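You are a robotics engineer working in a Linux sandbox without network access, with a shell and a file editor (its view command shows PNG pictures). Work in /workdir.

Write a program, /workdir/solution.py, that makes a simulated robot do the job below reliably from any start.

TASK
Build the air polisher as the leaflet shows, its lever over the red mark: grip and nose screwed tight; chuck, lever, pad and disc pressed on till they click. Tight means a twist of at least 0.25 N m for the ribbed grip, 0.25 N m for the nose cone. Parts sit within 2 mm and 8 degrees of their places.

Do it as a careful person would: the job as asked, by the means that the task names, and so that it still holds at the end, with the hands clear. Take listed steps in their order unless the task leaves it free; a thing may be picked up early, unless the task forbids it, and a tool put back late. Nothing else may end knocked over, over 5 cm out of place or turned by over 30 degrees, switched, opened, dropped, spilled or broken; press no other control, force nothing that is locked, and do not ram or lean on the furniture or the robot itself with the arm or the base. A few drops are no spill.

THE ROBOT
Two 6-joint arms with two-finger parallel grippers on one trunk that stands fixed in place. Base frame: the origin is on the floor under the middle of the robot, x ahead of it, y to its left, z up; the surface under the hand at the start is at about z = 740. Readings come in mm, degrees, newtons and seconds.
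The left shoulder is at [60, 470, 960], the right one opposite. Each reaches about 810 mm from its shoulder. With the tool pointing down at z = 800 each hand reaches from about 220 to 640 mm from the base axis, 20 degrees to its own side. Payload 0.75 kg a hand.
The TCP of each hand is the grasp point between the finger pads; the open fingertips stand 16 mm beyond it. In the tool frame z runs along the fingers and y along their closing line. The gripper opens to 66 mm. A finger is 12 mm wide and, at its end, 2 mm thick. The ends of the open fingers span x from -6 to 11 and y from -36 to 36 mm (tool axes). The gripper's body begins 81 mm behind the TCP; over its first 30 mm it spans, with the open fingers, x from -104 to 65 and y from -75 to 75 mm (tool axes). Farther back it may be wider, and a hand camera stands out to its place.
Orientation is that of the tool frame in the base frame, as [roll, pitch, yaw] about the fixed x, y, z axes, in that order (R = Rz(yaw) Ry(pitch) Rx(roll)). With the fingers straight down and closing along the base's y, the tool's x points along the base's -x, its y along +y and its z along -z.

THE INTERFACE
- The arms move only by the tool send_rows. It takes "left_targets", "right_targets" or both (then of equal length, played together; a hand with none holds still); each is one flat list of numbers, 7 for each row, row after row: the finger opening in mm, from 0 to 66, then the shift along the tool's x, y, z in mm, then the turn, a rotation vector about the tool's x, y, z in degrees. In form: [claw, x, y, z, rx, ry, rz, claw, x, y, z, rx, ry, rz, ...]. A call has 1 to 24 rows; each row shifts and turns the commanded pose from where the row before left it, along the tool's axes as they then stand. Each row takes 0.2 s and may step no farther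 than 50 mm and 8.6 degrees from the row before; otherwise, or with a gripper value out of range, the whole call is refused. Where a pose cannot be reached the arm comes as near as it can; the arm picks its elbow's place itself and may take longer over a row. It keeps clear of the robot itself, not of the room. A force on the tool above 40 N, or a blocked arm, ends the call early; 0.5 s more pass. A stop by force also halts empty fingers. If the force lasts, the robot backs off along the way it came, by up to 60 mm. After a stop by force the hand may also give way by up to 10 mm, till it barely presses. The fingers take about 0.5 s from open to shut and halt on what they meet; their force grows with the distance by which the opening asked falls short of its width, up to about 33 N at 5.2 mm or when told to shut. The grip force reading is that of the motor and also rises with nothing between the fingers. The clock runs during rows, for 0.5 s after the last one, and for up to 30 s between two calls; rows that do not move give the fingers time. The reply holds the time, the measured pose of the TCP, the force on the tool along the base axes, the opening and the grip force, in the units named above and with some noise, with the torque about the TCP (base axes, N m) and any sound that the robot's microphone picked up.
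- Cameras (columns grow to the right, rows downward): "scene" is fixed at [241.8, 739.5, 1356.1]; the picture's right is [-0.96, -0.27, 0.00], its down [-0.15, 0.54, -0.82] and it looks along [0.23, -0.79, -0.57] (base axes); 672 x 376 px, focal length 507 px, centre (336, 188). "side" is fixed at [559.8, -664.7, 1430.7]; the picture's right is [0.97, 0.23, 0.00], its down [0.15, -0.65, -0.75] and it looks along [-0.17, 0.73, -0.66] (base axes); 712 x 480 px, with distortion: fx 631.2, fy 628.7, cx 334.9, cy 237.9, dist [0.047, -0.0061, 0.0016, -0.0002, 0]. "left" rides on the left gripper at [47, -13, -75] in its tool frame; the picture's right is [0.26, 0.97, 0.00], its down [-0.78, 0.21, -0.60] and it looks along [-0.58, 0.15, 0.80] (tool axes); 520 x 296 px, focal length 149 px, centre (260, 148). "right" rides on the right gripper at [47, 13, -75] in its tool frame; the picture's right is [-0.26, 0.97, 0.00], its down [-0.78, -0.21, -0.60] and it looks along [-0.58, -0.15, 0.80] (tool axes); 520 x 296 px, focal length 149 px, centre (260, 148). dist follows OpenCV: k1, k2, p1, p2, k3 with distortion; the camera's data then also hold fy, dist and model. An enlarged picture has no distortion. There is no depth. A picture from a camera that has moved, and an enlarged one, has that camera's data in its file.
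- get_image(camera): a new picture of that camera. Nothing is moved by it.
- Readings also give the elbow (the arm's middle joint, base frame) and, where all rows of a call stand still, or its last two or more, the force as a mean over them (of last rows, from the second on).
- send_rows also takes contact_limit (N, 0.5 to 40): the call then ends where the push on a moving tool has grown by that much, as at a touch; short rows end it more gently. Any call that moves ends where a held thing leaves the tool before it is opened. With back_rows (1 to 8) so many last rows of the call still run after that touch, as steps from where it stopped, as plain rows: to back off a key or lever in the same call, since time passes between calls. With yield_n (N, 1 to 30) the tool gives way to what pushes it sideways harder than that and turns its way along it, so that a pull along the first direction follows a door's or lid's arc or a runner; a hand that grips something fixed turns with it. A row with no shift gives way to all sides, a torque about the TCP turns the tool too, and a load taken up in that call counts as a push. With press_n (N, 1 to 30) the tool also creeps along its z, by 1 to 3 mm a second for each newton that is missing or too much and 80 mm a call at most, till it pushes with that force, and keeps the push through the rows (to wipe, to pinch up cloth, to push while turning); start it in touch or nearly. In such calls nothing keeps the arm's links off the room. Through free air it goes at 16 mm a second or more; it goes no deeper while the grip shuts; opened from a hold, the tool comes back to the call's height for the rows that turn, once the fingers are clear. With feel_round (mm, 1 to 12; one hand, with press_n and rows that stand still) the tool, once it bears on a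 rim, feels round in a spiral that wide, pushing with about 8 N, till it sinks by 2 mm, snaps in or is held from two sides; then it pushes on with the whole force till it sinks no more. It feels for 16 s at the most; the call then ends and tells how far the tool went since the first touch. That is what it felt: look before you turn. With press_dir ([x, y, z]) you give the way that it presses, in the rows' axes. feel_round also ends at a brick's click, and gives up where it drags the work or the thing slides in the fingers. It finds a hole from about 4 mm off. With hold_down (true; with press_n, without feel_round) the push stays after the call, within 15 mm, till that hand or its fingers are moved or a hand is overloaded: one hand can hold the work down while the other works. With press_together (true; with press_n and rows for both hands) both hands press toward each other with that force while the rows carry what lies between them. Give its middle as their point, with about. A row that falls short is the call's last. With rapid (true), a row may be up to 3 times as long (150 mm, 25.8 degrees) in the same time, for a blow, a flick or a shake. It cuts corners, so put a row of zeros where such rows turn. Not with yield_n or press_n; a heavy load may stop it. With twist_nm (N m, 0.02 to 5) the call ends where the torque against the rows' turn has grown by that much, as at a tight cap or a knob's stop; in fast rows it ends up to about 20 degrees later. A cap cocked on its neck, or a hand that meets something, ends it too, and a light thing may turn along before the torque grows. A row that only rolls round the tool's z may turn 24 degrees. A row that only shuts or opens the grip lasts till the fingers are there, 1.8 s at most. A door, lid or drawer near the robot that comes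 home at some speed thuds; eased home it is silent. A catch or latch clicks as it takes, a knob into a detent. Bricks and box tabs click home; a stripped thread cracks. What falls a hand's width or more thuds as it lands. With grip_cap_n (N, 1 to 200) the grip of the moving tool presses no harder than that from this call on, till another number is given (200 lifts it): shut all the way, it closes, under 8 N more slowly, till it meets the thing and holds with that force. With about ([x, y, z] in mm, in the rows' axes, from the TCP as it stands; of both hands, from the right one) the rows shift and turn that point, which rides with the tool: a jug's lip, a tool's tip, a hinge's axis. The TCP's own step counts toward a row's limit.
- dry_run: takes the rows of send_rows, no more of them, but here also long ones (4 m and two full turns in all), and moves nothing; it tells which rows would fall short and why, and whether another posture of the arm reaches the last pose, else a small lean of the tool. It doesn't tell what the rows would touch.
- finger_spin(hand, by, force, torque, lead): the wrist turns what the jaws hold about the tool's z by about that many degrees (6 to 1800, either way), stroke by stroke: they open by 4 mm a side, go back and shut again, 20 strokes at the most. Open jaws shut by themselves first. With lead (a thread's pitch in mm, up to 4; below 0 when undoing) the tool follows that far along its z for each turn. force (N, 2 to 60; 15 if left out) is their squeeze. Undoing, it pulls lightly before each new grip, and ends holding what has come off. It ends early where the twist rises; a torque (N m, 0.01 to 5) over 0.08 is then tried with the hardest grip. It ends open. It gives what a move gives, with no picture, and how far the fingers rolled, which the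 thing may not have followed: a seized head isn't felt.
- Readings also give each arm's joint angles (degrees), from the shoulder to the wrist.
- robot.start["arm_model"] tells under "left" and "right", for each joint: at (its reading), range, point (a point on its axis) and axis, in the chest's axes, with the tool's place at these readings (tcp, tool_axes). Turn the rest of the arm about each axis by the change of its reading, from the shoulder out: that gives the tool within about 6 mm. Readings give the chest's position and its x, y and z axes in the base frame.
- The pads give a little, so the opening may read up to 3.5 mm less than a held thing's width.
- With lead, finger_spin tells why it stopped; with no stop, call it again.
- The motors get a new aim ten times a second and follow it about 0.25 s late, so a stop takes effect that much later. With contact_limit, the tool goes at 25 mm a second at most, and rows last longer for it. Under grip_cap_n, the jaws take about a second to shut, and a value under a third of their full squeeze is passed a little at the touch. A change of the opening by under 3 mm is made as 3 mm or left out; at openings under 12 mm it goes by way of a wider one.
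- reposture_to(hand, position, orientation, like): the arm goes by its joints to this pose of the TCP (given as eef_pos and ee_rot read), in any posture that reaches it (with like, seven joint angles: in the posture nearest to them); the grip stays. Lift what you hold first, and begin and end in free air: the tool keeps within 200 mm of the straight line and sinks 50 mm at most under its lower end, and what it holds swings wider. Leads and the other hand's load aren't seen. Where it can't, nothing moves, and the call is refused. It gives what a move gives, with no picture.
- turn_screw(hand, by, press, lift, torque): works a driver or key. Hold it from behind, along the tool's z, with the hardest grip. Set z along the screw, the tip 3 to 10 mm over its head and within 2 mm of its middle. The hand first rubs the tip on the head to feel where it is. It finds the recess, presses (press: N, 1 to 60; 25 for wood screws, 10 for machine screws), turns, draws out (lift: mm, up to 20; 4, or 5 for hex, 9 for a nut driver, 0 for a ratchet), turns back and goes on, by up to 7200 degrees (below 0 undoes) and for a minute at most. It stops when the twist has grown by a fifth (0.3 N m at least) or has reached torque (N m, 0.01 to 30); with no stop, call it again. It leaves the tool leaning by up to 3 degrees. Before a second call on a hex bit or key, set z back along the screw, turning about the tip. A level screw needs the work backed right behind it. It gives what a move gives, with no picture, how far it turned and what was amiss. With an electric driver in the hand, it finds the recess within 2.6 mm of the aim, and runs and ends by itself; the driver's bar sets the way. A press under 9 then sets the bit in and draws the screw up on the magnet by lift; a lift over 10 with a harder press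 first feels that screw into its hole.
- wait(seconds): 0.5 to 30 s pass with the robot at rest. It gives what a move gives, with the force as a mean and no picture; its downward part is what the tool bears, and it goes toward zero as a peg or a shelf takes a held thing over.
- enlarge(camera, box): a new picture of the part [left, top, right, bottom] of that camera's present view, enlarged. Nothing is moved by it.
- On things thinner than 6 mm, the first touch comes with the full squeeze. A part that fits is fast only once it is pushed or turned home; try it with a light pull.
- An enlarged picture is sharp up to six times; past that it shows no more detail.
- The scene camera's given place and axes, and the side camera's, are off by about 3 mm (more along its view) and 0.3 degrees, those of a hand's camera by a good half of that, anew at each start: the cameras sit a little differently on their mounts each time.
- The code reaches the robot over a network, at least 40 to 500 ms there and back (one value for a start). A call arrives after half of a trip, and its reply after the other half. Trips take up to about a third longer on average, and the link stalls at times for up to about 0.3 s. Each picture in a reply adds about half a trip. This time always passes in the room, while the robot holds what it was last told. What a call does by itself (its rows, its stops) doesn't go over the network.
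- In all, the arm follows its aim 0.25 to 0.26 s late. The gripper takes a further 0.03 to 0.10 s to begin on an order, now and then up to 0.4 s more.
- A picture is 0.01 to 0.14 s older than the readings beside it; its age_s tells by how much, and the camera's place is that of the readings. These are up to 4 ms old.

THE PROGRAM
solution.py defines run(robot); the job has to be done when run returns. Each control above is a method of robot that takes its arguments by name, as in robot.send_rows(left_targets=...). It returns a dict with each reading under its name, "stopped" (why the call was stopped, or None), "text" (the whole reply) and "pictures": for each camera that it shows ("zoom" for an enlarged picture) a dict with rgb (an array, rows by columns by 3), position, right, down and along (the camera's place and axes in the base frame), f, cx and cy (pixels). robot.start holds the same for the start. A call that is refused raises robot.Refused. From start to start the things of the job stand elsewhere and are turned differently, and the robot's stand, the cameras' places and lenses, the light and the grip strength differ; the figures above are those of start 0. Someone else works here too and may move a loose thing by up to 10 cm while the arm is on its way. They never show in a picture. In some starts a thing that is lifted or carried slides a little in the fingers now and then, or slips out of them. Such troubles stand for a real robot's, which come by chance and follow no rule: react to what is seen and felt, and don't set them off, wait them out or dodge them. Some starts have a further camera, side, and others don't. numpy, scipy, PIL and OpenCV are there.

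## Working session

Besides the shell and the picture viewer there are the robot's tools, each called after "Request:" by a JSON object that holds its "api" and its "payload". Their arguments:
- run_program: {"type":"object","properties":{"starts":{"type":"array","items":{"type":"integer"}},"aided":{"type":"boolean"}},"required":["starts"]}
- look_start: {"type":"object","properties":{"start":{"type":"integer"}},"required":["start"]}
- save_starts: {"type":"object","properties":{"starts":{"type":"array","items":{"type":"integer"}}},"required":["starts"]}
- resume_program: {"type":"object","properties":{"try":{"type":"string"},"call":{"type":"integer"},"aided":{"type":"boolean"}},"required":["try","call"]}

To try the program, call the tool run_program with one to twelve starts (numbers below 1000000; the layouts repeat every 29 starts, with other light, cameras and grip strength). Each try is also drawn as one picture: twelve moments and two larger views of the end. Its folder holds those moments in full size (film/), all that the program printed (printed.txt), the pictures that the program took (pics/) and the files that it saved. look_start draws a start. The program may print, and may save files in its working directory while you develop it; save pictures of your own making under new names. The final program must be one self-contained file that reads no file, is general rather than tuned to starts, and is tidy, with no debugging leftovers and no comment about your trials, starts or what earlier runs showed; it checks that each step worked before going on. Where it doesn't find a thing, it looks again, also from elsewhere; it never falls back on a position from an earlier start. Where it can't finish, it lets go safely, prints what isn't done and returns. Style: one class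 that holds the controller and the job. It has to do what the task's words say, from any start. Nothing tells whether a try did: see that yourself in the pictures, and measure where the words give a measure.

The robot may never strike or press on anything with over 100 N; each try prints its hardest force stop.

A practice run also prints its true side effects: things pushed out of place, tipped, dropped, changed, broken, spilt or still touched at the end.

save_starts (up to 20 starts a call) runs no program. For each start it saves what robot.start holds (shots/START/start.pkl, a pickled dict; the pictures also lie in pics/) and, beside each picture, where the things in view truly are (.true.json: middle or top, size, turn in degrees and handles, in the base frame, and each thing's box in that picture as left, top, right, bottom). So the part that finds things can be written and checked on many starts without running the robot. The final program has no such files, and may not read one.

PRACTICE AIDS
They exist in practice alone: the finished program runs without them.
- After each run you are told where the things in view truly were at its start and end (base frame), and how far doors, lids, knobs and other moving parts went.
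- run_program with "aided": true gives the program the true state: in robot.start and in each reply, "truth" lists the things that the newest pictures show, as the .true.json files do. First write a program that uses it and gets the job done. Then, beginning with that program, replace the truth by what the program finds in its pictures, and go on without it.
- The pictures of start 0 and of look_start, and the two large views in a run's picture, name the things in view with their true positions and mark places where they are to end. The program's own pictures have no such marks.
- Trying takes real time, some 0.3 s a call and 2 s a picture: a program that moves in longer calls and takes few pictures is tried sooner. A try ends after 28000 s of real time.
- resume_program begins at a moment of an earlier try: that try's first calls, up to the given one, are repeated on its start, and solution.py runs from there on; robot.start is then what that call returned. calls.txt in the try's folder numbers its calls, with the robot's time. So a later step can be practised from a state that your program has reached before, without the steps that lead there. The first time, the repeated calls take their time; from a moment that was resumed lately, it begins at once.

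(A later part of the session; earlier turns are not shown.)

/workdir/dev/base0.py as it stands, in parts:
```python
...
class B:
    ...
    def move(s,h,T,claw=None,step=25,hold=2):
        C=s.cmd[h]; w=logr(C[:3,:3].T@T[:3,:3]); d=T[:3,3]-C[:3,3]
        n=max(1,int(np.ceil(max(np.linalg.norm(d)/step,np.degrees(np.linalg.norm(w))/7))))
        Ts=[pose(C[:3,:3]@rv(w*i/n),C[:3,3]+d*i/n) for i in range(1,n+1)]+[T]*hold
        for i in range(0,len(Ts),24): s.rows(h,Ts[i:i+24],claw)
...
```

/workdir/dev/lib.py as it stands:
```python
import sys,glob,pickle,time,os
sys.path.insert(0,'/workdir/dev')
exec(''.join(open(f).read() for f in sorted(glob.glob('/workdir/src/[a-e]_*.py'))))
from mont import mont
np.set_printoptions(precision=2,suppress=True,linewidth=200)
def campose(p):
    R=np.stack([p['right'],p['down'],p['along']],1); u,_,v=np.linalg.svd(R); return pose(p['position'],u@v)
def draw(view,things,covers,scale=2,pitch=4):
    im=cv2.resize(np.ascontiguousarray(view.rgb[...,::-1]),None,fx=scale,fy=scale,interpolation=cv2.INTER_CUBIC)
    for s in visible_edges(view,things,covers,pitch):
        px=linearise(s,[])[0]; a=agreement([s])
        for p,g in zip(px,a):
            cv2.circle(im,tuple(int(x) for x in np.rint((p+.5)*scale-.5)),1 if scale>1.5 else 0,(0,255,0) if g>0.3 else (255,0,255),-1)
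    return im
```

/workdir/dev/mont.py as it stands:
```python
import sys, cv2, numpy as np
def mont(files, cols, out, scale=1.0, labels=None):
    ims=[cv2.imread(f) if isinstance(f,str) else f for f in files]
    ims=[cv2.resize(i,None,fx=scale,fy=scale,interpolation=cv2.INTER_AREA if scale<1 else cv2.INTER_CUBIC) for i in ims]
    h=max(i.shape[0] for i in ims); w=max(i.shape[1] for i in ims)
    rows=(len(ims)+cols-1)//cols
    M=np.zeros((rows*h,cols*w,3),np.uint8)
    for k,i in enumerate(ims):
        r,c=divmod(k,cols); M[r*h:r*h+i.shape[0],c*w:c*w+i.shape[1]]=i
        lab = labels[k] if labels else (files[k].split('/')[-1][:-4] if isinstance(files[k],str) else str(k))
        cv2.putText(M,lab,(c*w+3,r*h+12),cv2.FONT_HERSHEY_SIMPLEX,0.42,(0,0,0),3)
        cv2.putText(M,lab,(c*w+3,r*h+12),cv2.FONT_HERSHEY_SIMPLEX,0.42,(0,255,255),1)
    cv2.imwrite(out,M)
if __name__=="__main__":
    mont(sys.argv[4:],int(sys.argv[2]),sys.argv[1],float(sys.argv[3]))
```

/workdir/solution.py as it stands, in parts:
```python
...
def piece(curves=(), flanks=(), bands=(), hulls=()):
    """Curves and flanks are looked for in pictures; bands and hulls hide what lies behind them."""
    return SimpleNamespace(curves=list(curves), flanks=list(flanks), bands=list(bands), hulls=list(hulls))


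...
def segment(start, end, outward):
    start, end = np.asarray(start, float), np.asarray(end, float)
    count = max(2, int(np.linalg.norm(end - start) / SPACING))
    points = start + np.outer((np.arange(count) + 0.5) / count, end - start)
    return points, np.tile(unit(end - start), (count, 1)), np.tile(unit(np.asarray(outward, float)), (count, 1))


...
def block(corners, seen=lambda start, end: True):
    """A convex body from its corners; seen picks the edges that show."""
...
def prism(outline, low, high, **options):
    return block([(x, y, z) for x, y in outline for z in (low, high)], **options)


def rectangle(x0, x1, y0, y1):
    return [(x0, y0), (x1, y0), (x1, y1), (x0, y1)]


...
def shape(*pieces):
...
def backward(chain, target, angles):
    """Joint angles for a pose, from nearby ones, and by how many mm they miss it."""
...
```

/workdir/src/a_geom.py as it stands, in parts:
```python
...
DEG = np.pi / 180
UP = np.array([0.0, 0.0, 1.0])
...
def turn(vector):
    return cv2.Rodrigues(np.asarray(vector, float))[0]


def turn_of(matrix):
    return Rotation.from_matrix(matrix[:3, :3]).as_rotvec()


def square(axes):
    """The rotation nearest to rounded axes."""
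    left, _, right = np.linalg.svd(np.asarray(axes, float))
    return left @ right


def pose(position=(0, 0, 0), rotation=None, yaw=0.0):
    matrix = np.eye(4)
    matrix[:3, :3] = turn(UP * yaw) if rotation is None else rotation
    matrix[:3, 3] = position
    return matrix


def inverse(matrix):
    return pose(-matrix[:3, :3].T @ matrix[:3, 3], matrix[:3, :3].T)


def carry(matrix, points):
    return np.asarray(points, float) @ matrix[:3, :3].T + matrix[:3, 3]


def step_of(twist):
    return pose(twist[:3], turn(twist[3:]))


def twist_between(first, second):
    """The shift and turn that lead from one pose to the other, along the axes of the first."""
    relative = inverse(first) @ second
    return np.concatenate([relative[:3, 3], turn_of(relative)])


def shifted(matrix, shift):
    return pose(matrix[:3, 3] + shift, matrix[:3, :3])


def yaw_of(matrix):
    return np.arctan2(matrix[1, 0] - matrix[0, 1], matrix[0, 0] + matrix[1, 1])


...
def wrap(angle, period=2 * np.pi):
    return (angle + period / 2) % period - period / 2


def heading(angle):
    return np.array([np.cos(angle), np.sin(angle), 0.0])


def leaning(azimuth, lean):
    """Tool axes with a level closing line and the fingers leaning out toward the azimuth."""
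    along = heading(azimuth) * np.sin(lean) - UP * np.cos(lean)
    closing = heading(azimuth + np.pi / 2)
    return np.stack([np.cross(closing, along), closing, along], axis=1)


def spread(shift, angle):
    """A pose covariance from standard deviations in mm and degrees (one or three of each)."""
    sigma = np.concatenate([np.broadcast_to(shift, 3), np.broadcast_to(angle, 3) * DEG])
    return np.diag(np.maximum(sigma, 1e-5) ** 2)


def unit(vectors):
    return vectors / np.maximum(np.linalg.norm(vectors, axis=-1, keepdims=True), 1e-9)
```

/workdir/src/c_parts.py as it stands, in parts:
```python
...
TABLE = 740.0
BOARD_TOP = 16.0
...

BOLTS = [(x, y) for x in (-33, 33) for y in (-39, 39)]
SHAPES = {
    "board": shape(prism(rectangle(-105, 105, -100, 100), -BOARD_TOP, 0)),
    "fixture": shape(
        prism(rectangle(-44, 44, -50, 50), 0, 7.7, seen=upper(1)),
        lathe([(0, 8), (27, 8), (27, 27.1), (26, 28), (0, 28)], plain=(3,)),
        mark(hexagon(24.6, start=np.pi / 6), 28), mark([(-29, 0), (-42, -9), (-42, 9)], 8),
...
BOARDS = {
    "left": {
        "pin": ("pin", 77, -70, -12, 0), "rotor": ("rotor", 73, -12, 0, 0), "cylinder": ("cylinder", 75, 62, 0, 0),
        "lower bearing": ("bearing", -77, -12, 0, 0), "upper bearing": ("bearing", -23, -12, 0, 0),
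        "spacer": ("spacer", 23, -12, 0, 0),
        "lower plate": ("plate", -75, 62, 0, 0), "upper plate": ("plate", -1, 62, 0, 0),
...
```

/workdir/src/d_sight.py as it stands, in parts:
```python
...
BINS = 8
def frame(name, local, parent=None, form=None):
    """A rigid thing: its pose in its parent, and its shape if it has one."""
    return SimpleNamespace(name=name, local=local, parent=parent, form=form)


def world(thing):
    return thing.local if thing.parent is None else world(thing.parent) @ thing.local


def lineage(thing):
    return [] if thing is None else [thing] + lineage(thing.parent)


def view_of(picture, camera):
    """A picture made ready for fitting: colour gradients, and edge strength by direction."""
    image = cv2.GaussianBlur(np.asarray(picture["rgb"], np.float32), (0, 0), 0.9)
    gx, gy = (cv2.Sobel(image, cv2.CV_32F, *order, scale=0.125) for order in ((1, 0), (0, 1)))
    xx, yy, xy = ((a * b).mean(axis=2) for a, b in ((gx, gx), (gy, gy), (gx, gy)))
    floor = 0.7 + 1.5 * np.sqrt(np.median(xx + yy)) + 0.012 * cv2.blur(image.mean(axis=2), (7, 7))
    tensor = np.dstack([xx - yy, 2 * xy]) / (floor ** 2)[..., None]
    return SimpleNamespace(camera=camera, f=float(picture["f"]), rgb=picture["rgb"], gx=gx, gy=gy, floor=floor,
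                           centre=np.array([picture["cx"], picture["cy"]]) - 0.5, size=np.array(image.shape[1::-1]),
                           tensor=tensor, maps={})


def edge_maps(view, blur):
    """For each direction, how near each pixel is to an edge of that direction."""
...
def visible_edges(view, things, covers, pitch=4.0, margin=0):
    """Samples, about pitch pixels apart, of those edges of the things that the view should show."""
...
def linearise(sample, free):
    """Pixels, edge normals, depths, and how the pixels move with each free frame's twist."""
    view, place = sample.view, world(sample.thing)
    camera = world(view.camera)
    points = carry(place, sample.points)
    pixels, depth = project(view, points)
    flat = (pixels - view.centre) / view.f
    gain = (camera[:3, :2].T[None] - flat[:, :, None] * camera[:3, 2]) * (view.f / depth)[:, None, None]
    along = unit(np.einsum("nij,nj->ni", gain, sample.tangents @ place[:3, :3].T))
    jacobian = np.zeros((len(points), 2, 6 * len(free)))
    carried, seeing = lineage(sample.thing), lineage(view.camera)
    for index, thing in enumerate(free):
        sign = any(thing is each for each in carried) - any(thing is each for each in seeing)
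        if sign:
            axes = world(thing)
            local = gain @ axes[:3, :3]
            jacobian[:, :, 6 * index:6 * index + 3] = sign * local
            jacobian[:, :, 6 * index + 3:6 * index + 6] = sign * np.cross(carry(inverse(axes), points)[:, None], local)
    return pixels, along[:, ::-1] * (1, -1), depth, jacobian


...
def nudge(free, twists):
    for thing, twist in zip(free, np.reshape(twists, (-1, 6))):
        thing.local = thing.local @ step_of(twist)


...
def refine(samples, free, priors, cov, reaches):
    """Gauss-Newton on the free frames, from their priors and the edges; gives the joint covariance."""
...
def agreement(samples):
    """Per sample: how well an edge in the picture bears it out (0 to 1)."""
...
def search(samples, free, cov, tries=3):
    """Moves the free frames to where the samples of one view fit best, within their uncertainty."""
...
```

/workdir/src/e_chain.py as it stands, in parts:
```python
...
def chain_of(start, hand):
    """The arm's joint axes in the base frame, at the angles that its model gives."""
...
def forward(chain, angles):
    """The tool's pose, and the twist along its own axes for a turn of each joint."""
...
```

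```bash
cd /workdir/dev; sed -n '20,22p' ../runs/009_start0/calls.txt | cut -c1-400; cat > fr4.py <<'EOF'
from lib import *
def rd(r,h): return pose(r[h+'_eef_pos'],Rotation.from_euler('xyz',r[h+'_ee_rot'],degrees=True).as_matrix())
m,log=pickle.load(open(f'../runs/009_start0/log.pkl','rb'))
for h in ('left','right'):
  ch=chain_of({'arm_model':m,'chest position':[0,0,960],'chest axes':np.eye(3)},h)
  g=log[0][1][h]; D={}
  for dp,dr in ((9,9),(1,1),(2,2),(1,2),(2,1)):
    C=forward(ch,log[1][1][h])[0]; q0=log[1][1][h]; out=[]
    for i,(tag,q,r) in enumerate(log[2:]):
      n=int(tag.split('*')[1]); prev=forward(ch,q0)[0]
      for k in range(1,n+1):
          T=forward(ch,q0+(q[h]-q0)*k/n)[0]; t=twist_between(prev,T); prev=T
          C=C@step_of(np.r_[t[:3].round(dp),(t[3:]/DEG).round(dr)*DEG])
      q0=q[h]; T=rd(r,h); out.append(np.r_[(C-T)[:3,3],turn_of(C@inverse(T))/DEG])
    out=np.array(out); print(h,dp,dr,out.std(0))
    if dp==9: print(out[3::4])
st,log=pickle.load(open('../runs/005_start0/log.pkl','rb'))
for h in ('left','right'):
  M=[]
  for e in log:
    if e[0]=='move': last=e[3]
    elif e[1]==h and e[0]=='pic': M.append((inverse(rd(last,h))@campose(e[2]))[:3,3])
  print(np.mean(M,0),np.std(M,0),(inverse(rd(st,h))@campose(st['pictures'][h]))[:3,3])
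print({k:v for k,v in e[2].items() if k!='rgb'} if e[0]!='move' else '')
EOF
python fr4.py
```

```text
20 27.1 s send_rows
21 29.7 s send_rows
22 32.3 s send_rows
left 9 9 [2.28 1.55 1.2  0.23 0.25 0.2 ]
[[-0.36 -2.18 13.76 -1.3  -1.08 -0.01]
 [-2.27 -0.33 12.22 -1.03 -0.44  0.06]
 [-1.95 -0.68 11.71 -1.13 -0.46 -0.1 ]
 [-1.9  -0.81 12.06 -1.14 -0.71  0.02]
 [-0.19 -0.92 12.65 -1.02 -0.4   0.2 ]
 [ 1.37  0.08 14.09 -0.8  -0.45 -0.01]
 [ 2.58  0.41 14.1  -0.87 -0.41  0.27]
 [ 2.39  0.47 13.93 -0.75 -0.48  0.18]
 [ 2.7   1.12 13.44 -0.73 -0.26  0.36]
 [ 3.1   1.18 12.96 -0.71 -0.26  0.06]
 [ 1.6   1.6  11.19 -0.54 -0.01 -0.15]
 [-0.99  1.83  8.73 -0.46  0.06 -0.06]
 [-4.08  3.52 12.8  -0.91 -0.12 -0.2 ]
 [-3.41  4.1  11.78 -0.97  0.09 -0.44]]
left 1 1 [0.83 1.67 4.5  0.44 2.81 1.18]
left 2 2 [2.37 1.37 1.27 0.17 0.26 0.16]
left 1 2 [0.89 0.64 1.92 0.17 0.26 0.16]
left 2 1 [2.27 2.51 3.75 0.44 2.81 1.18]
right 9 9 [2.28 1.12 1.4  0.16 0.27 0.23]
[[-0.5  -0.03 10.08  0.53 -0.95  0.2 ]
 [-0.43  1.08  9.92  0.54 -0.87  0.15]
 [-1.34 -0.6   8.88  0.42 -0.58  0.16]
 [-1.73 -0.15  7.58  0.3  -0.46  0.02]
 [ 1.13 -1.99  9.31  0.31 -0.56  0.05]
 [ 1.13  0.09 11.08  0.57 -0.5   0.11]
 [ 1.21  0.59 12.09  0.52 -0.53  0.35]
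 [ 1.08  0.47 12.22  0.33 -0.52  0.17]
 [ 0.83  0.93 12.04  0.36 -0.4   0.07]
 [ 0.49  2.38 12.25  0.51 -0.33  0.49]
 [-0.5   2.28 11.19  0.52  0.    0.3 ]
 [-2.59  1.88  8.92  0.52 -0.11  0.36]
 [-6.03  1.26 11.64  0.61 -0.31  0.39]
 [-5.5   0.14 11.02  0.69  0.14  0.5 ]]
right 1 1 [0.91 1.97 3.92 0.63 2.66 1.69]
right 2 2 [2.34 1.07 1.4  0.12 0.22 0.16]
right 1 2 [0.9  0.52 1.59 0.12 0.22 0.16]
right 2 1 [2.15 1.9  2.71 0.63 2.66 1.69]
[ 47.44 -12.66 -76.32] [0.18 0.32 0.17] [ 47.75 -12.22 -76.4 ]
[ 46.7   12.98 -76.46] [0.25 0.18 0.2 ] [ 47.41  13.55 -76.44]
{'position': array([ 368.2, -110.2,  917.6]), 'right': array([0.18, 0.98, 0.07]), 'down': array([ 0.55, -0.16,  0.82]), 'along': array([ 0.82, -0.11, -0.57]), 'f': 446.2, 'cx': 238.6, 'cy': 237.5, 'age_s': 0.028}
```

```bash
cd /workdir; python - <<'EOF'
s=open('src/c_parts.py').read()
s=s.replace('''BOLTS = [''','''def finger_edges(side):
    lines = [((7.2, 0, 16), (-0.7, -0.05, 15.65)), ((-2.5, 0.15, 13.4), (-22.9, 5.9, -43.6)),
             ((0.7, 2.2, -4.5), (-15.5, 6.65, -49.9)), ((8.3, 2.95, 14.5), (15.7, 19.1, -22.7))]
    return shape(piece([segment(*(np.array(line) * (1, side, 1)), UP) for line in lines]))


def finger_body(side):
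    """A little more than the finger hides: its blade, and its knuckle with the carriage."""
    blade = [(x, y, 16.8) for x in (-2.5, 9) for y in (-0.6, 2.9)] + [(20.4, 4.8, -39), (20, 27.2, -39)]
    blade += [(x, y, -58) for x in (-30, 20) for y in (6.5, 28)]
    knuckle = [(x, y, z) for x, z in ((19, -39), (24.5, -47), (24.5, -58), (24, -81), (-25, -81), (-25, -58)) for y in (6, 28.5)]
    return shape(*[block(np.array(corners) * (1, side, 1), lambda start, end: False) for corners in (blade, knuckle)])


BOLTS = [''')
s=s.replace('''SHAPES = {
''','''SHAPES = {
    "palm": shape(prism(rectangle(-60, 65, -75, 75), -190, -90, seen=lambda start, end: False)),
''')
open('src/c_parts.py','w').write(s)
s=open('src/d_sight.py').read()
s=s.replace('''    return SimpleNamespace(name=name, local=local, parent=parent, form=form)''','''    return SimpleNamespace(name=name, local=local, parent=parent, form=form, slot=None)''')
s+='''def scan(view, root, things, centre, radius, yaws, keep=4):
    """Likely poses of a frame with its things, level and within a radius of the centre, the best first."""
    back, layers = inverse(world(view.camera)), None
    scale = view.f / max(carry(back, centre)[2], 80)
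    blur = float(np.clip(np.rint(radius * scale / 60), 1, 3))
    stride = 1.3 * blur / scale
    ticks = np.arange(-radius, radius + stride, stride)
    shifts = np.stack(np.meshgrid(ticks, ticks, [0.0]), axis=-1).reshape(-1, 3)
    shifts = shifts[np.linalg.norm(shifts, axis=1) <= radius]
    layers, moved = edge_maps(view, blur), np.float32(shifts @ back[:3, :3].T)
    kept, parent, merits = root.local, np.eye(4) if root.parent is None else world(root.parent), []
    for yaw in yaws:
        root.local = inverse(parent) @ pose(centre, yaw=yaw)
        samples = visible_edges(view, things, things, margin=1000)
        points = np.concatenate([carry(back @ world(sample.thing), sample.points) for sample in samples])
        normals = np.concatenate([linearise(sample, [])[1] for sample in samples])
        every = slice(None, None, len(points) // 200 + 1)
        bins = np.rint(np.arctan2(normals[every, 1], normals[every, 0]) / np.pi * BINS).astype(int) % BINS
        x, y, z = (moved[:, None, k] + np.float32(points[every, k]) for k in range(3))
        gain = np.float32(view.f) / np.maximum(z, 1)
        u, v = (np.clip(each * gain + np.float32(view.centre[k] + 1.5), 0, view.size[k] + 1).astype(np.int32)
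                for k, each in enumerate((x, y)))
        merits.append(layers[bins, v, u].mean(axis=1))
    root.local, merits, found = kept, np.array(merits), []
    for _ in range(keep):
        row, column = np.unravel_index(np.argmax(merits), merits.shape)
        found.append(pose(centre + shifts[column], yaw=yaws[row]))
        merits[np.ix_(abs(wrap(yaws - yaws[row])) < 15 * DEG, np.linalg.norm(shifts - shifts[column], axis=1) < 4 * stride)] = -1
    return found


'''
s=s.replace("back, layers = inverse(world(view.camera)), None","back = inverse(world(view.camera))")
open('src/d_sight.py','w').write(s)
s=open('src/a_geom.py').read()
s=s.replace('''def spread(shift, angle):
    """A pose covariance from standard deviations in mm and degrees (one or three of each)."""
    sigma = np.concatenate([np.broadcast_to(shift, 3), np.broadcast_to(angle, 3) * DEG])
    return np.diag(np.maximum(sigma, 1e-5) ** 2)
''','''def spread(shift, angle, about=None):
    """A pose covariance from standard deviations in mm and degrees, about a pose within the thing."""
    sigma = np.concatenate([np.broadcast_to(shift, 3), np.broadcast_to(angle, 3) * DEG])
    about = np.eye(4) if about is None else about
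    axes = about[:3, :3]
    root = np.block([[axes, np.cross(about[:3, 3], axes.T).T], [np.zeros((3, 3)), axes]]) * np.maximum(sigma, 1e-4)
    return root @ root.T


def between(first, second, share):
    rotation = first[:3, :3] @ turn(share * turn_of(first[:3, :3].T @ second[:3, :3]))
    return pose(first[:3, 3] + share * (second[:3, 3] - first[:3, 3]), rotation)


def picture_pose(picture):
    return pose(picture["position"], square(np.transpose([picture["right"], picture["down"], picture["along"]])))


def read_pose(reply, hand):
    return pose(reply[hand + "_eef_pos"], Rotation.from_euler("xyz", reply[hand + "_ee_rot"], degrees=True).as_matrix())
''')
open('src/a_geom.py','w').write(s)
EOF
cat > src/f_plan.py <<'EOF'
# ---------------------------------------------------------------- the steps of the leaflet

TIP = np.array([3.5, 0, 12.5])
PAD = np.array([2.5, 0, 7.0])


def step(name, width, spot, held_at, base, seat, mates, free_yaw=True, let_go=0.0, across=None):
    """One part's way into the polisher.

    The jaws take it by width, with their spot at its point held_at; across is its axis between the jaws, if
    it has to be one. It ends at seat on the part base. On the way each mate, (its point, another part,
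    that part's point), has to meet. It is let go at let_go over its seat.
    """
    return SimpleNamespace(name=name, width=width, spot=spot, held_at=np.array(held_at, float), base=base,
                           seat=pose(seat), mates=mates, free_yaw=free_yaw, let_go=let_go, across=across)


AXIS, PIN_HOLE = (0, 0, 0), (20, 0, 0)
PIN_TOP, SHAFT_TOP = ("pin", (0, 0, 70)), ("rotor", (0, 0, 91))
STEPS = {each.name: each for each in [
    step("tail", 47.8, TIP, (0, 0, 23), "fixture", (0, 0, 28), [((0, 0, -22), "fixture", (0, 0, 28))], False),
    step("lower bearing", 22, TIP, (0, 0, 10), "tail", (0, 0, 27), [(AXIS, "tail", (0, 0, 31))]),
    step("ring", 56.4, TIP, (0, 0, 6.6), "tail", (0, 0, 15), [(AXIS, "tail", (0, 0, 31))]),
    step("pin", 5, PAD, (0, 0, 48), "tail", (20, 0, 17), [(AXIS, "tail", (20, 0, 31))]),
    step("lower plate", 47.8, TIP, (0, 0, 6.6), "tail", (0, 0, 31),
         [(PIN_HOLE, *PIN_TOP), (AXIS, "lower bearing", (0, 0, 12))], False),
    step("rotor", 8, PAD, (0, 0, 66), "tail", (0, 0, 39), [((0, 0, -11), "lower bearing", (0, 0, 12))], False),
    step("cylinder", 47.8, PAD, (0, 0, 30), "tail", (0, 0, 39), [(PIN_HOLE, *PIN_TOP)], False),
]}


EOF
cat > src/g_robot.py <<'EOF'
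# ---------------------------------------------------------------- controller and job

OPEN = 66.0
SIDES = {"left": 1, "right": -1}
PLAY = spread(0.5, 0.25)
FRICTION = np.array([[-0.12, 0.12], [-1.5, 0.8], [-0.4, 0.35], [-0.15, 0.15], [-0.2, 0.2], [-0.15, 0.15]]) * DEG
JITTER = np.array([0.06, 0.1, 0.12, 0.2, 0.17, 0.2]) * DEG


class Trouble(Exception):
    """A step did not work."""


class Polisher:
    """Keeps track of arms and parts, steers the arms, and builds the polisher."""

    def __init__(self, robot):
        self.robot, self.reply = robot, robot.start
        self.cov, self.tracked, self.things, self.built = np.zeros((0, 0)), [], {}, []
        self.arms = {hand: self.make_arm(hand) for hand in SIDES}

    # ------------------------------------------------------------ what is known, and how well

    def make_arm(self, hand):
        start = self.robot.start
        chain, read = chain_of(start, hand), read_pose(start, hand)
        mount = inverse(read) @ picture_pose(start["pictures"][hand])
        base = frame("base", np.eye(4))
        tool = frame("tool", read, base)
        arm = SimpleNamespace(
            hand=hand, side=SIDES[hand], chain=chain, base=base, tool=tool, camera=frame("camera", mount, tool), mount=mount,
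            lens={key: start["pictures"][hand][key] for key in ("f", "cx", "cy")}, size=start["pictures"][hand]["rgb"].shape[1::-1],
            fingers=[frame("finger", np.eye(4), tool, finger_body(side)) for side in (-1, 1)],
            palm=frame("palm", np.eye(4), tool, SHAPES["palm"]), shoulder=chain.points[1],
            angles=chain.angles, offsets=np.zeros(6), play=np.eye(4), slot=None, width=OPEN, claw=OPEN, aim=read, held=None,
            lags=FRICTION.copy(), lag_cov=np.tile(np.array([[0.3, 0.25], [0.25, 0.3]]) * DEG ** 2, (6, 1, 1)))
        self.doubt(arm, np.eye(6) * (2 * DEG) ** 2)
        self.doubt(base, spread(2.0, 0.1, pose(arm.shoulder)))
        self.doubt(tool, PLAY)
        self.doubt(arm.camera, spread(1.8, 0.2))
        self.tracked += [base, arm.camera]
        self.note(arm, read, start[hand + "_grip_width"])
        return arm

    def doubt(self, thing, cov):
        """Replaces what is known about how far a thing may be off."""
        if thing.slot is None:
            thing.slot = slice(len(self.cov), len(self.cov) + 6)
            self.cov = np.pad(self.cov, (0, 6))
        self.cov[thing.slot] = self.cov[:, thing.slot] = 0
        self.cov[thing.slot, thing.slot] = cov

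    def loosen(self, thing, cov):
        self.cov[thing.slot, thing.slot] += cov

    def add(self, name, kind, local, parent, cov):
        thing = self.things[name] = frame(name, local, parent, SHAPES[kind])
        thing.kind = kind
        self.tracked.append(thing)
        self.doubt(thing, cov)
        return thing

    def hand_over(self, thing, parent, cov, place=None):
        """Makes a thing part of another from now on."""
        place = world(thing) if place is None else place
        thing.parent, thing.local = parent, place if parent is None else inverse(world(parent)) @ place
        self.doubt(thing, cov)

    def note(self, arm, read, width=None):
        """Takes in a reading. The play between reading and truth is forgotten as the joints move."""
        angles = backward(arm.chain, read, arm.angles)[0]
        keep, slot = np.exp(-np.abs(angles - arm.angles).sum() / (40 * DEG)), arm.tool.slot
        self.cov[slot] *= keep
        self.cov[:, slot] *= keep
        self.cov[slot, slot] += (1 - keep ** 2) * PLAY
        arm.angles, arm.play = angles, step_of(keep * twist_between(np.eye(4), arm.play))
        arm.tool.local = forward(arm.chain, angles + arm.offsets)[0] @ arm.play
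        if width is not None:
            arm.width = width
            for finger, side in zip(arm.fingers, (-1, 1)):
                finger.local = pose((0, side * width / 2, 0))

    def linkage(self, free):
        """How the free frames' twists follow from all unknowns."""
        link = np.zeros((len(free), 6, len(self.cov)))
        for rows, thing in zip(link, free):
            rows[:, thing.slot] = np.eye(6)
            for arm in self.arms.values():
                if thing is arm.tool:
                    rows[:, arm.slot] = forward(arm.chain, arm.angles + arm.offsets)[1]
        return link.reshape(-1, len(self.cov))

    def absorb(self, free, priors, link, posterior):
        """Passes the outcome of a fit on to all unknowns."""
        prior = link @ self.cov @ link.T
        gain = np.linalg.solve(prior, link @ self.cov).T
        change = gain @ np.concatenate([twist_between(first, thing.local) for first, thing in zip(priors, free)])
        self.cov -= gain @ (prior - posterior) @ gain.T
        self.cov = (self.cov + self.cov.T) / 2
        for thing in self.tracked:
            if not among(thing, free):
                nudge([thing], change[thing.slot])
        for arm in self.arms.values():
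            arm.offsets = arm.offsets + change[arm.slot]
            rigid = forward(arm.chain, arm.angles + arm.offsets)[0]
            if not among(arm.tool, free):
                arm.tool.local = rigid @ arm.play @ step_of(change[arm.tool.slot])
            arm.play = inverse(rigid) @ arm.tool.local

    # ------------------------------------------------------------ looking

    def look(self, arm, point, span):
        """A view from a hand's camera, enlarged till it is about span mm high around a point."""
        local = carry(inverse(world(arm.camera)), point)
        depth, size = max(local[2], 20), np.array(arm.size, float)
        half = size / 2 / np.clip(size[1] * depth ** 2 / (arm.lens["f"] * span * np.hypot(depth, local[1])), 1.05, 6)
        middle = np.clip(local[:2] / depth * arm.lens["f"] + (arm.lens["cx"], arm.lens["cy"]), half, size - half)
        box = np.clip(np.concatenate([middle - half, middle + half]), 0, np.tile(size, 2))
        picture = self.robot.enlarge(camera=arm.hand, box=box.round(2).tolist())["pictures"]["zoom"]
        self.note(arm, picture_pose(picture) @ inverse(arm.mount))
        return view_of(picture, arm.camera)

    def covers(self, view):
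        hands = [each for arm in self.arms.values() for each in arm.fingers + [arm.palm] * (view.camera is not arm.camera)]
        return hands + list(self.things.values())

    def fit(self, view, things, need=0.25, covers=None, seek=True):
        """Fits things to a view. Gives how well they agree with it; under need nothing is changed."""
        covers = self.covers(view) if covers is None else covers
        samples = visible_edges(view, things, covers)
        if count_of(samples) < 12:
            return 0.0
        free = []
        for each in lineage(view.camera) + [each for sample in samples for each in lineage(sample.thing)]:
            if each.slot is not None and not among(each, free):
                free.append(each)
        link, priors = self.linkage(free), [thing.local for thing in free]
        prior = link @ self.cov @ link.T
        if seek:
            search(samples, free, prior)
        else:
            refine(samples, free, priors, prior, (4, 3, 2, 1.5))
        samples = visible_edges(view, [sample.thing for sample in samples], covers)
        posterior = refine(samples, free, priors, prior, (1.5, 1, 1))
        score = agreement(samples).mean() if count_of(samples) >= 12 else 0.0
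        self.fitted(view, samples, score, need)
        if score >= need:
            self.absorb(free, priors, link, posterior)
        else:
            for thing, first in zip(free, priors):
                thing.local = first
        return score

    def fitted(self, view, samples, score, need):
        pass

    def standing_on(self, base):
        return [thing for thing in self.things.values() if among(base, lineage(thing))]

    def locate(self, view, root, centre, radius, yaws, cov, need=0.25):
        """Looks for a thing, with all that stands on it, anywhere within a radius."""
        things, kept, scores = self.standing_on(root), root.local, []
        guesses = scan(view, root, things, np.array(centre, float), radius, yaws)
        for guess in guesses:
            self.hand_over(root, root.parent, cov, guess)
            scores.append(self.fit(view, things, need=2, seek=False))
        self.hand_over(root, root.parent, cov, guesses[np.argmax(scores)])
        if self.fit(view, things, need, seek=False) >= need:
            return True
        root.local = kept
        return False

    def calibrate(self, arm):
        """Finds how the camera sits on its mount, from the fingers in its picture."""
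        edges = [frame("finger", np.eye(4), finger, finger_edges(side)) for finger, side in zip(arm.fingers, (-1, 1))]
        self.fit(self.look(arm, carry(world(arm.tool), (-12, 0, -5)), 90), edges, covers=[])

    def survey(self):
        """Finds the fixture and the two boards."""
        for arm in self.arms.values():
            self.glide(arm, pose((310, arm.side * 190, 1000), leaning(-arm.side * 10 * DEG, 12 * DEG)))
        level, around = spread((40, 40, 0.3), (0.03, 0.03, 20)), np.arange(0, 360, 5) * DEG
        for arm in self.arms.values():
            self.calibrate(arm)
            centre = np.array([470, arm.side * 190, TABLE + BOARD_TOP])
            board = self.add(arm.hand + " board", "board", pose(centre), None, level)
            for name, (kind, x, y, z, yaw) in BOARDS[arm.hand].items():
                self.add(name, kind, pose((x, y, z), yaw=yaw * DEG), board, spread((0.6, 0.6, 0.15), (0.2, 0.2, 1)))
            if not self.locate(self.look(arm, centre, 400), board, centre, 150, around, level):
                raise Trouble(f"the {board.name} is not to be seen")
        fixture = self.add("fixture", "fixture", pose((490, 0, TABLE)), None, level)
        centre = fixture.local[:3, 3]
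        if not any(self.locate(self.look(arm, centre, 300), fixture, centre, 110, around, level) for arm in self.arms.values()):
            raise Trouble("the fixture is not to be seen")
        for arm in self.arms.values():
            self.fit(self.look(arm, fixture.local[:3, 3], 140), [fixture])

    # ------------------------------------------------------------ moving

    def take_reply(self, reply):
        self.reply = reply
        for arm in self.arms.values():
            self.note(arm, read_pose(reply, arm.hand), reply[arm.hand + "_grip_width"])
        return reply

    def send(self, arm, aims, **options):
        """Plays commanded poses, one a row; the rows are rounded as the robot rounds them."""
        rows = []
        for aim in aims:
            twist = twist_between(arm.aim, aim)
            pieces = int(max(np.linalg.norm(twist[:3]) / 48, np.linalg.norm(twist[3:]) / (8.4 * DEG))) + 1
            for left in range(pieces, 0, -1):
                twist = twist_between(arm.aim, between(arm.aim, aim, 1 / left))
                shift, angle = twist[:3].round(1), (twist[3:] / DEG).round(2)
                arm.aim = arm.aim @ pose(shift, turn(angle * DEG))
                rows.append([float(arm.claw), *shift.tolist(), *angle.tolist()])
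        for first in range(0, len(rows), 24):
            self.take_reply(self.robot.send_rows(**{arm.hand + "_targets": sum(rows[first:first + 24], [])}, **options))
            if self.reply["stopped"] or "press_n" in options:
                self.lose_aim(arm)
                break
        return self.reply

    def lose_aim(self, arm):
        """The robot has moved the commanded pose by itself: it now lies near the measured one."""
        arm.aim = forward(arm.chain, arm.angles + arm.lags.mean(axis=1))[0]
        arm.lag_cov += (0.6 * DEG) ** 2

    def angles_for(self, arm, target, near=None):
        """The joint readings at which the tool truly has a pose."""
        near = arm.angles if near is None else near
        angles, miss = backward(arm.chain, inverse(arm.base.local) @ target @ inverse(arm.play), near + arm.offsets)
        return angles - arm.offsets, miss

    def aim_at(self, arm, angles, ways):
        """The command that brings each joint to its angle, from the way it moves (0: it stays)."""
        low, high = arm.lags.T
        return forward(arm.chain, angles + (low + high) / 2 + ways * (high - low) / 2)[0]

    def learn_lags(self, arm, before, commanded, ways):
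        """Friction holds a joint within a band around its command; one that has moved is at the band's edge."""
        lag, moved = commanded - arm.angles, arm.angles - before
        arm.lag_cov += ((0.03 * DEG) ** 2 + (0.2 * DEG) ** 2 * min(1, np.abs(moved).max()) * (1 + np.eye(2)))
        for joint, (band, cov) in enumerate(zip(arm.lags, arm.lag_cov)):
            edge = int(ways[joint] > 0)
            if not band[0] <= lag[joint] <= band[1]:
                edge = int(lag[joint] > band[1])
            elif moved[joint] * ways[joint] < 0.6 * JITTER[joint]:
                continue
            gain = cov[edge] / (cov[edge, edge] + JITTER[joint] ** 2)
            band += gain * (lag[joint] - band[edge])
            cov -= np.outer(gain, cov[edge])
            usual = np.diff(FRICTION[joint])[0]
            band[:] = band[edge] + np.clip(band[1] - band[0], 0.5 * usual, 2 * usual) * (np.arange(2) - edge)

    def follow(self, arm, path, free=True, **options):
        """Moves through joint angles, one set a row, each joint's command leading by its friction."""
        before, ways, aims = arm.angles, np.zeros(6), []
        for previous, angles in zip([before, *path], path):
            ways = np.where(np.abs(angles - previous) > 0.02 * DEG, np.sign(angles - previous), ways)
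            aims.append(self.aim_at(arm, angles, ways))
        self.send(arm, aims, **options)
        if free and not self.reply["stopped"]:
            self.learn_lags(arm, before, backward(arm.chain, arm.aim, path[-1])[0], ways)

    def trace(self, arm, poses, **options):
        path = [arm.angles]
        for place in poses:
            angles, miss = self.angles_for(arm, place, path[-1])
            if miss > 3:
                raise Trouble(f"a place is out of the {arm.hand} arm's reach")
            path.append(angles)
        self.follow(arm, path[1:], **options)

    def glide(self, arm, target, pace=25.0, **options):
        """Moves the tool straight to a true pose, easing in and out; pace is in mm a row."""
        start = world(arm.tool)
        twist = twist_between(start, target)
        count = int(1.5 * max(np.linalg.norm(twist[:3]) / pace, np.linalg.norm(twist[3:]) / (6 * DEG))) + 2
        shares = np.arange(1, count + 1) / count
        self.trace(arm, [between(start, target, share * share * (3 - 2 * share)) for share in shares], **options)

    def settle(self, arm, target, point, tolerance, tries=8):
        """Corrects till a point that rides with the tool is within a tolerance, sideways, of its place at the target."""
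        for attempt in range(tries + 1):
            place = world(arm.tool)
            gap = carry(target, point) - carry(place, point)
            tilt = np.linalg.norm(twist_between(place, target)[3:])
            good = np.hypot(*gap[:2]) < tolerance and abs(gap[2]) < 0.7 + tolerance and tilt < (0.4 + tolerance) * DEG
            if good or attempt == tries:
                return good
            self.correct(arm, target, point, tolerance)

    def correct(self, arm, target, point, tolerance):
        """One small move, by the fewest joints that will do: every joint that moves adds its jitter."""
        place = world(arm.tool)
        axes, lever = place[:3, :3], place[:3, :3] @ point
        jacobian = forward(arm.chain, arm.angles + arm.offsets)[1]
        spin = axes @ jacobian[3:]
        weights = np.array([1, 1, tolerance / (0.7 + tolerance), *[tolerance / (0.4 + tolerance) / DEG] * 3])
        slope = np.vstack([axes @ jacobian[:3] + np.cross(spin.T, lever).T, spin]) * weights[:, None]
        gap = np.concatenate([carry(target, point) - carry(place, point), axes @ twist_between(place, target)[3:]]) * weights
        noise, choices = 0.3 * (slope ** 2).sum(axis=0) * JITTER ** 2, []
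        for code in range(1, 64):
            moving = np.array([code >> joint & 1 for joint in range(6)], bool)
            change = np.zeros(6)
            change[moving] = np.linalg.solve(slope[:, moving].T @ slope[:, moving] + 300 * np.eye(moving.sum()), slope[:, moving].T @ gap)
            choices.append((((gap - slope @ change) ** 2).sum() + noise[moving].sum(), code, change))
        change = min(choices)[2]
        before, ways = arm.angles, np.sign(change)
        pushing = self.aim_at(arm, before + change, ways)
        self.send(arm, [self.aim_at(arm, before + change / 2, ways), pushing, pushing, self.aim_at(arm, before + change, 0)])
        self.learn_lags(arm, before, backward(arm.chain, pushing, before)[0], ways)

    def grip(self, arm, claw, **options):
        arm.claw = claw
        self.send(arm, [arm.aim], **options)

    def rest(self, arm):
        """Sets the command so that no joint pushes or creeps."""
        self.send(arm, [self.aim_at(arm, arm.angles, 0)])

    def travel(self, arm, target):
        """Moves to a pose over everything that stands on the table."""
        start = world(arm.tool)
        below = 25.0 if arm.held is None else max(25.0, start[2, 3] - carry(world(arm.held), arm.held.form.points)[:, 2].min())
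        height = TABLE + 40
        for thing in self.things.values():
            place = world(thing)
            if thing is not arm.held and distance_to(place[:2, 3], start[:2, 3], target[:2, 3]) < 130:
                height = max(height, carry(place, thing.form.points)[:, 2].max())
        height += below + 12
        if start[2, 3] < height - 3:
            self.glide(arm, shifted(start, UP * (height - start[2, 3])))
        self.glide(arm, shifted(target, UP * max(0, height - target[2, 3])), pace=30)
        if target[2, 3] < height:
            self.glide(arm, target)

    # ------------------------------------------------------------ taking a part

    def other(self, arm):
        return self.arms["left" if arm.hand == "right" else "right"]

    def bearing(self, arm, point):
        return np.arctan2(*(point - arm.shoulder)[1::-1])

    def strain(self, arm, place):
        """How awkward a pose is for an arm; infinite where it is out of reach."""
        wrist = carry(place, (0, 0, -200)) - arm.shoulder
        if np.linalg.norm(wrist) > 598:
            return np.inf
        guess = np.array([-np.arctan2(wrist[1], wrist[0]), 25 * DEG, 95 * DEG, 0, 40 * DEG, 0])
        angles, miss = self.angles_for(arm, place, guess)
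        if miss > 0.5 or (np.abs(angles - arm.chain.limits.T) < 4 * DEG).any() or angles[4] < 8 * DEG:
            return np.inf
        return (np.exp((np.linalg.norm(wrist) - 585) / 10) + (0.25 / np.sin(angles[4])) ** 2
                + (angles[3] / (60 * DEG)) ** 2 + (angles[5] / (90 * DEG)) ** 2)

    def seat_of(self, plan):
        return world(self.things[plan.base]) @ plan.seat

    def choose_grasp(self, plan):
        """The arm, the tool's pose in the part's frame, and the part's yaw at its seat, that suit both ends best."""
        place, seat, choices = world(self.things[plan.name]), self.seat_of(plan), []
        arm = self.arms["left" if place[1, 3] > seat[1, 3] else "right"]
        for lean in np.array([25, 30, 35, 40]) * DEG:
            for azimuth in self.bearing(arm, place[:3, 3]) + np.arange(-60, 61, 10) * DEG:
                axes = place[:3, :3].T @ leaning(azimuth, lean)
                grasp = pose(plan.held_at - axes @ plan.spot, axes)
                yaw = self.bearing(arm, seat[:3, 3]) - azimuth + yaw_of(place) if plan.free_yaw else yaw_of(seat)
                cost = self.strain(arm, place @ grasp) + 2 * self.strain(arm, pose(seat[:3, 3], yaw=yaw) @ grasp)
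                choices.append((cost + ((lean - 30 * DEG) / (15 * DEG)) ** 2, len(choices), grasp, yaw))
        cost, _, grasp, yaw = min(choices)
        if cost == np.inf:
            raise Trouble(f"the {plan.name} is out of reach")
        return arm, grasp, yaw

    def see_part(self, arm, part, span):
        """Looks at a part that stands on a board, with what is around it."""
        view = self.look(arm, carry(world(part), part.form.points.mean(axis=0)), span)
        if part.parent is not None:
            self.fit(view, [thing for thing in self.standing_on(part.parent) if thing is not part])
        return self.fit(view, [part])

    def fetch(self, plan):
        part = self.things[plan.name]
        arm, grasp, yaw = self.choose_grasp(plan)
        top = part.form.points[:, 2].max() - plan.held_at[2]
        arm.claw = OPEN
        self.travel(arm, shifted(world(part) @ grasp, UP * (top + 40)))
        self.loosen(part.parent, spread((1, 1, 0), (0, 0, 0.5)))
        self.see_part(arm, part, 150)
        arm.claw = min(OPEN, plan.width + 22)
        self.glide(arm, shifted(world(part) @ grasp, UP * 10))
        self.see_part(arm, part, 40 + np.ptp(part.form.points, axis=0).max() * 0.8)
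        self.settle(arm, shifted(world(part) @ grasp, UP * 4), plan.spot, 1.0)
        self.settle(arm, world(part) @ grasp, plan.spot, 0.5)
        self.grip(arm, 0.0)
        if not plan.width - 5 < arm.width < plan.width + 2:
            raise Trouble(f"the {plan.name} is not in the jaws")
        local = inverse(world(arm.tool)) @ world(part)
        local[1, 3] -= carry(local, plan.held_at)[1]
        part.parent, part.local, arm.held = arm.tool, local, part
        self.doubt(part, spread((1, 0.3, 1), (1, 2.5, 1), inverse(local) @ pose(plan.spot)))
        self.glide(arm, shifted(world(arm.tool), UP * 25), pace=5, free=False)
        return arm, yaw

    # ------------------------------------------------------------ putting a part in

    def watch(self, arm, point):
        """Sets a free hand where its camera sees a point of the assembly from the side."""
        azimuth = self.bearing(arm, point)
        arm.claw = OPEN
        target = pose(point - 135 * heading(azimuth) + UP * 75, leaning(azimuth, 28 * DEG))
        target[2, 3] = max(target[2, 3], TABLE + 135)
        if np.linalg.norm(twist_between(world(arm.tool), target)[:3]) > 12:
            self.travel(arm, target)

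    def observe(self, arm, point, span=60):
        """Looks with both hands at the assembly and at the part that one of them holds."""
        stack, scores = self.standing_on(self.things["fixture"]), []
        for eye in (self.other(arm), arm):
            view = self.look(eye, point, span)
            self.fit(view, stack)
            if arm.held is not None:
                scores.append(self.fit(view, [arm.held]))
        return scores

    def over(self, arm, mate, yaw, height):
        """The tool's pose at which the held part stands upright, its mating point a height over the other's."""
        own, name, point = mate
        upright = pose(yaw=yaw)
        place = shifted(upright, carry(world(self.things[name]), point) + UP * height - carry(upright, own))
        return place @ inverse(arm.held.local)

    def height_over(self, arm, mate):
        own, name, point = mate
        return carry(world(arm.held), own) - carry(world(self.things[name]), point)

    def insert(self, arm, plan, yaw):
        part = arm.held
        for index, mate in enumerate(plan.mates):
            target = lambda height: self.over(arm, mate, yaw if plan.free_yaw else yaw_of(self.seat_of(plan)), height)
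            point = lambda: carry(world(self.things[mate[1]]), mate[2])
            if index == 0:
                self.watch(self.other(arm), point())
                self.travel(arm, target(25))
                self.observe(arm, point() + UP * 12, 130)
            self.glide(arm, target(7), pace=6, free=index == 0)
            self.observe(arm, point() + UP * 5, 70)
            self.settle(arm, target(2.5), carry(part.local, mate[0]), 0.4)
            self.observe(arm, point() + UP * 3, 55)
            self.settle(arm, target(1.5), carry(part.local, mate[0]), 0.3)
            print("  aligned", self.height_over(arm, mate))
            self.glide(arm, target(-5), pace=1.5, free=False)
            print("  entered", self.height_over(arm, mate), self.reply[arm.hand + "_wrist_force"])
            self.observe(arm, point(), 55)
            print("  seen", self.height_over(arm, mate))
        seat = self.seat_of(plan)
        self.glide(arm, pose(seat[:3, 3] + UP * (plan.let_go - 2), yaw=yaw if plan.free_yaw else yaw_of(seat)) @ inverse(part.local), pace=3, free=False)
        print("  down", (inverse(seat) @ world(part))[:3, 3], self.reply[arm.hand + "_wrist_force"])
        self.rest(arm)
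        self.grip(arm, min(OPEN, plan.width + 14))
        arm.held = None
        self.hand_over(part, self.things[plan.base], spread((0.5, 0.5, 1.5), (0.7, 0.7, 1.5)), pose(seat[:3, 3], yaw=yaw_of(world(part))))
        self.glide(arm, shifted(world(arm.tool), UP * 30 - 20 * heading(self.bearing(arm, seat[:3, 3]))), pace=8)
        self.grip(arm, OPEN)
        self.observe(arm, carry(world(part), part.form.points.mean(axis=0)), 80)
        print("  placed", (inverse(self.seat_of(plan)) @ world(part))[:3, 3], turn_of(part.local) / DEG)

    def mount(self, name):
        plan = STEPS[name]
        arm, yaw = self.fetch(plan)
        self.insert(arm, plan, yaw)
        self.built.append(name)

    def stages(self):
        return [("survey", self.survey)] + [(name, lambda name=name: self.mount(name)) for name in STEPS]


EOF
python - <<'EOF'
s=open('/workdir/src/d_sight.py').read()
s=s.replace('''def view_of(''','''def among(thing, things):
    return any(thing is each for each in things)


def count_of(samples):
    return sum(len(sample.points) for sample in samples)


def view_of(''',1)
s=s.replace("sign = any(thing is each for each in carried) - any(thing is each for each in seeing)","sign = among(thing, carried) - among(thing, seeing)")
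open('/workdir/src/d_sight.py','w').write(s)
s=open('/workdir/src/a_geom.py').read()
s=s.replace('''def unit(''','''def distance_to(point, start, end):
    share = np.clip((point - start) @ (end - start) / max((end - start) @ (end - start), 1e-9), 0, 1)
    return np.linalg.norm(start + share * (end - start) - point)


def unit(''',1)
open('/workdir/src/a_geom.py','w').write(s)
EOF
cat > dev/harness.py <<'EOF'
# ---- development harness
import pickle, os, time, traceback, sys
np.set_printoptions(precision=2, suppress=True, linewidth=200)
class Counted:
    def __init__(s, robot, n): s.r, s.n, s.start, s.Refused = robot, n, robot.start, robot.Refused
    def __getattr__(s, k):
        f = getattr(s.r, k)
        def call(**a):
            r = f(**a); s.n += 1
            if 'pictures' in r and 'zoom' in r['pictures']: s.pic = r['pictures']['zoom']
            extra = [l for l in r['text'].split('\n') if not l.startswith(('time', 'left_', 'right_', 'chest', 'truth'))]
            if k not in ('enlarge', 'get_image') and extra: say('   #%d' % s.n, ' | '.join(extra)[:300])
            return r
        return call
LOG = open('log.txt', 'w')
_print = print
def say(*a):
    _print(*a, file=LOG, flush=True)
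def print(*a):
    say(*a)
    if not str(a[0]).startswith(' '): _print(*a)
class Dev(Polisher):
    def fitted(self, view, samples, score, need):
        if need > 1: return
        n = self.robot.n
        names = [s.thing.name for s in samples]
        say('      fit #%d %s %s n=%d %.2f%s' % (n, [a.hand for a in self.arms.values() if a.camera is view.camera], ','.join(names) if len(names) < 4 else names[0] + '+%d' % (len(names) - 1), count_of(samples), score, '' if score >= need else ' REJECTED'))
        if not hasattr(view, 'dev'):
            view.dev = cv2.resize(np.ascontiguousarray(view.rgb[..., ::-1]), None, fx=2, fy=2, interpolation=cv2.INTER_CUBIC); view.n = n
        for s in samples:
            for p, g in zip(linearise(s, [])[0], agreement([s])):
                cv2.circle(view.dev, tuple(int(x) for x in np.rint(p * 2 + .5)), 1, ((0, 255, 0) if g > .3 else (255, 0, 255)) if score >= need else (0, 0, 255), -1)
        os.makedirs('ov', exist_ok=True); cv2.imwrite('ov/%04d.jpg' % view.n, view.dev, [1, 88])
        pickle.dump(dict(rgb=view.rgb, f=view.f, centre=view.centre, camera=world(view.camera), things={k: (t.kind, world(t)) for k, t in self.things.items()},
                         fingers=[world(f) for a in self.arms.values() for f in a.fingers]), open('ov/%04d.pkl' % view.n, 'wb'))
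    def settle(self, arm, target, point, tolerance, *a, **k):
        n = self.robot.n; r = super().settle(arm, target, point, tolerance, *a, **k)
        say('    settle', r, self.robot.n - n, 'calls', carry(world(arm.tool), point) - carry(target, point), twist_between(world(arm.tool), target)[3:] / DEG); return r
    def grip(self, arm, claw, **k):
        r = super().grip(arm, claw, **k); say('    grip #%d' % self.robot.n, claw, arm.width, self.reply[arm.hand + '_gripper_force']); return r
def run(robot):
    t0 = time.time()
    if RESUME:
        n, state = pickle.load(open(RESUME, 'rb')); job = Dev.__new__(Dev); job.__dict__.update(state); job.robot = Counted(robot, n)
        for t in job.things.values(): t.form = SHAPES[t.kind]
    else:
        job = Dev(Counted(robot, 0)); job.done = []
    try:
        for name, stage in job.stages():
            if name in job.done: continue
            say('== %s at call %d, time %.0f, real %.0f' % (name, job.robot.n, job.reply['time'], time.time() - t0))
            stage(); job.done.append(name)
            pickle.dump((job.robot.n, {k: v for k, v in job.__dict__.items() if k != 'robot'}), open('snap_%s.pkl' % name.replace(' ', '_'), 'wb'))
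            say('   offsets', *[a.offsets / DEG for a in job.arms.values()], 'base', *[twist_between(np.eye(4), a.base.local)[:3] for a in job.arms.values()])
            if name == 'survey':
                for k in ('left board', 'right board', 'fixture', 'tail', 'rotor'): say('  ', k, world(job.things[k])[:3, 3], round(yaw_of(world(job.things[k])) / DEG, 1))
            if name == UNTIL: break
        if AFTER: AFTER(job)
    except Exception:
        print('FAILED in', name, traceback.format_exc()[-600:])
    print('done', job.done[-1:], 'calls', job.robot.n, 'real', round(time.time() - t0))
AFTER = None
EOF
cat > mk.sh <<'EOF'
#!/bin/bash
# mk.sh UNTIL [RESUME-snapshot] [extra file]
cd /workdir
cat src/[a-g]_*.py dev/harness.py > solution.py
echo "UNTIL='$1'; RESUME='$2'" >> solution.py
[ -n "$3" ] && cat $3 >> solution.py
python -m py_compile solution.py
[ -n "$2" ] && python -c "
import pickle; print('call',pickle.load(open('$2','rb'))[0])"
exit 0
EOF
chmod +x mk.sh; ./mk.sh tail
```

```text
(no output)
```

Request:
{"api": "run_program", "payload": {"starts": [0]}}

```text
start 0: the program ran to its end; ended at 11 s after 9 calls; force stops 0; side effects: none; picture: runs/010_start0/film.png
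truly, at the start (base frame, mm): tail head middle [341.0, -118.0, 771.0], turned -94.0 degrees; exhaust ring middle [328.0, -257.0, 760.0], turned -94.0 degrees; locating pin middle [533.0, 113.0, 779.0], turned -92.0 degrees; ball bearing middle [381.0, 175.0, 762.0], turned -92.0 degrees; end plate middle [385.0, 249.0, 760.0], turned -92.0 degrees; ball bearing middle [434.0, 174.0, 762.0], turned -92.0 degrees; end plate middle [459.0, 247.0, 760.0], turned -92.0 degrees; motor cylinder middle [535.0, 245.0, 776.0], turned -92.0 degrees; rotor middle [530.0, 171.0, 796.0], turned -92.0 degrees; vane middle [379.0, 117.0, 765.0], turned -92.0 degrees; vane middle [415.0, 116.0, 765.0], turned -92.0 degrees; vane middle [451.0, 115.0, 765.0], turned -92.0 degrees; vane middle [487.0, 114.0, 765.0], turned -92.0 degrees; shaft spacer middle [480.0, 172.0, 764.0], turned -92.0 degrees; ribbed grip middle [480.0, -263.0, 794.0], turned -94.0 degrees; nose cone middle [422.0, -163.0, 771.0], turned -94.0 degrees
truly, at the end (base frame, mm): tail head middle [341.0, -118.0, 771.0], turned -94.0 degrees; exhaust ring middle [328.0, -257.0, 760.0], turned -94.0 degrees; locating pin middle [533.0, 113.0, 779.0], turned -92.0 degrees; ball bearing middle [381.0, 175.0, 762.0], turned -92.0 degrees; end plate middle [385.0, 249.0, 760.0], turned -92.0 degrees; ball bearing middle [434.0, 174.0, 762.0], turned -92.0 degrees; end plate middle [459.0, 247.0, 760.0], turned -92.0 degrees; motor cylinder middle [535.0, 245.0, 776.0], turned -92.0 degrees; rotor middle [530.0, 171.0, 796.0], turned -92.0 degrees; vane middle [379.0, 117.0, 765.0], turned -92.0 degrees; vane middle [415.0, 116.0, 765.0], turned -92.0 degrees; vane middle [451.0, 115.0, 765.0], turned -92.0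 degrees; vane middle [487.0, 114.0, 765.0], turned -92.0 degrees; shaft spacer middle [480.0, 172.0, 764.0], turned -92.0 degrees; ribbed grip middle [480.0, -263.0, 794.0], turned -94.0 degrees; nose cone middle [422.0, -163.0, 771.0], turned -94.0 degrees
FAILED in tail py", line 1133, in <lambda>
    return [("survey", self.survey)] + [(name, lambda name=name: self.mount(name)) for name in STEPS]
                                                                 ~~~~~~~~~~^^^^^^
  File "solution.py", line 1128, in mount
    arm, yaw = self.fetch(plan)
               ~~~~~~~~~~^^^^^^
  File "solution.py", line 1042, in fetch
    arm, grasp, yaw = self.choose_grasp(plan)
                      ~~~~~~~~~~~~~~~~~^^^^^^
  File "solution.py", line 1030, in choose_grasp
    raise Trouble(f"the {plan.name} is out of reach")
<run_path>.Trouble: the tail is out of reach

done ['survey'] calls 9 real 13
```

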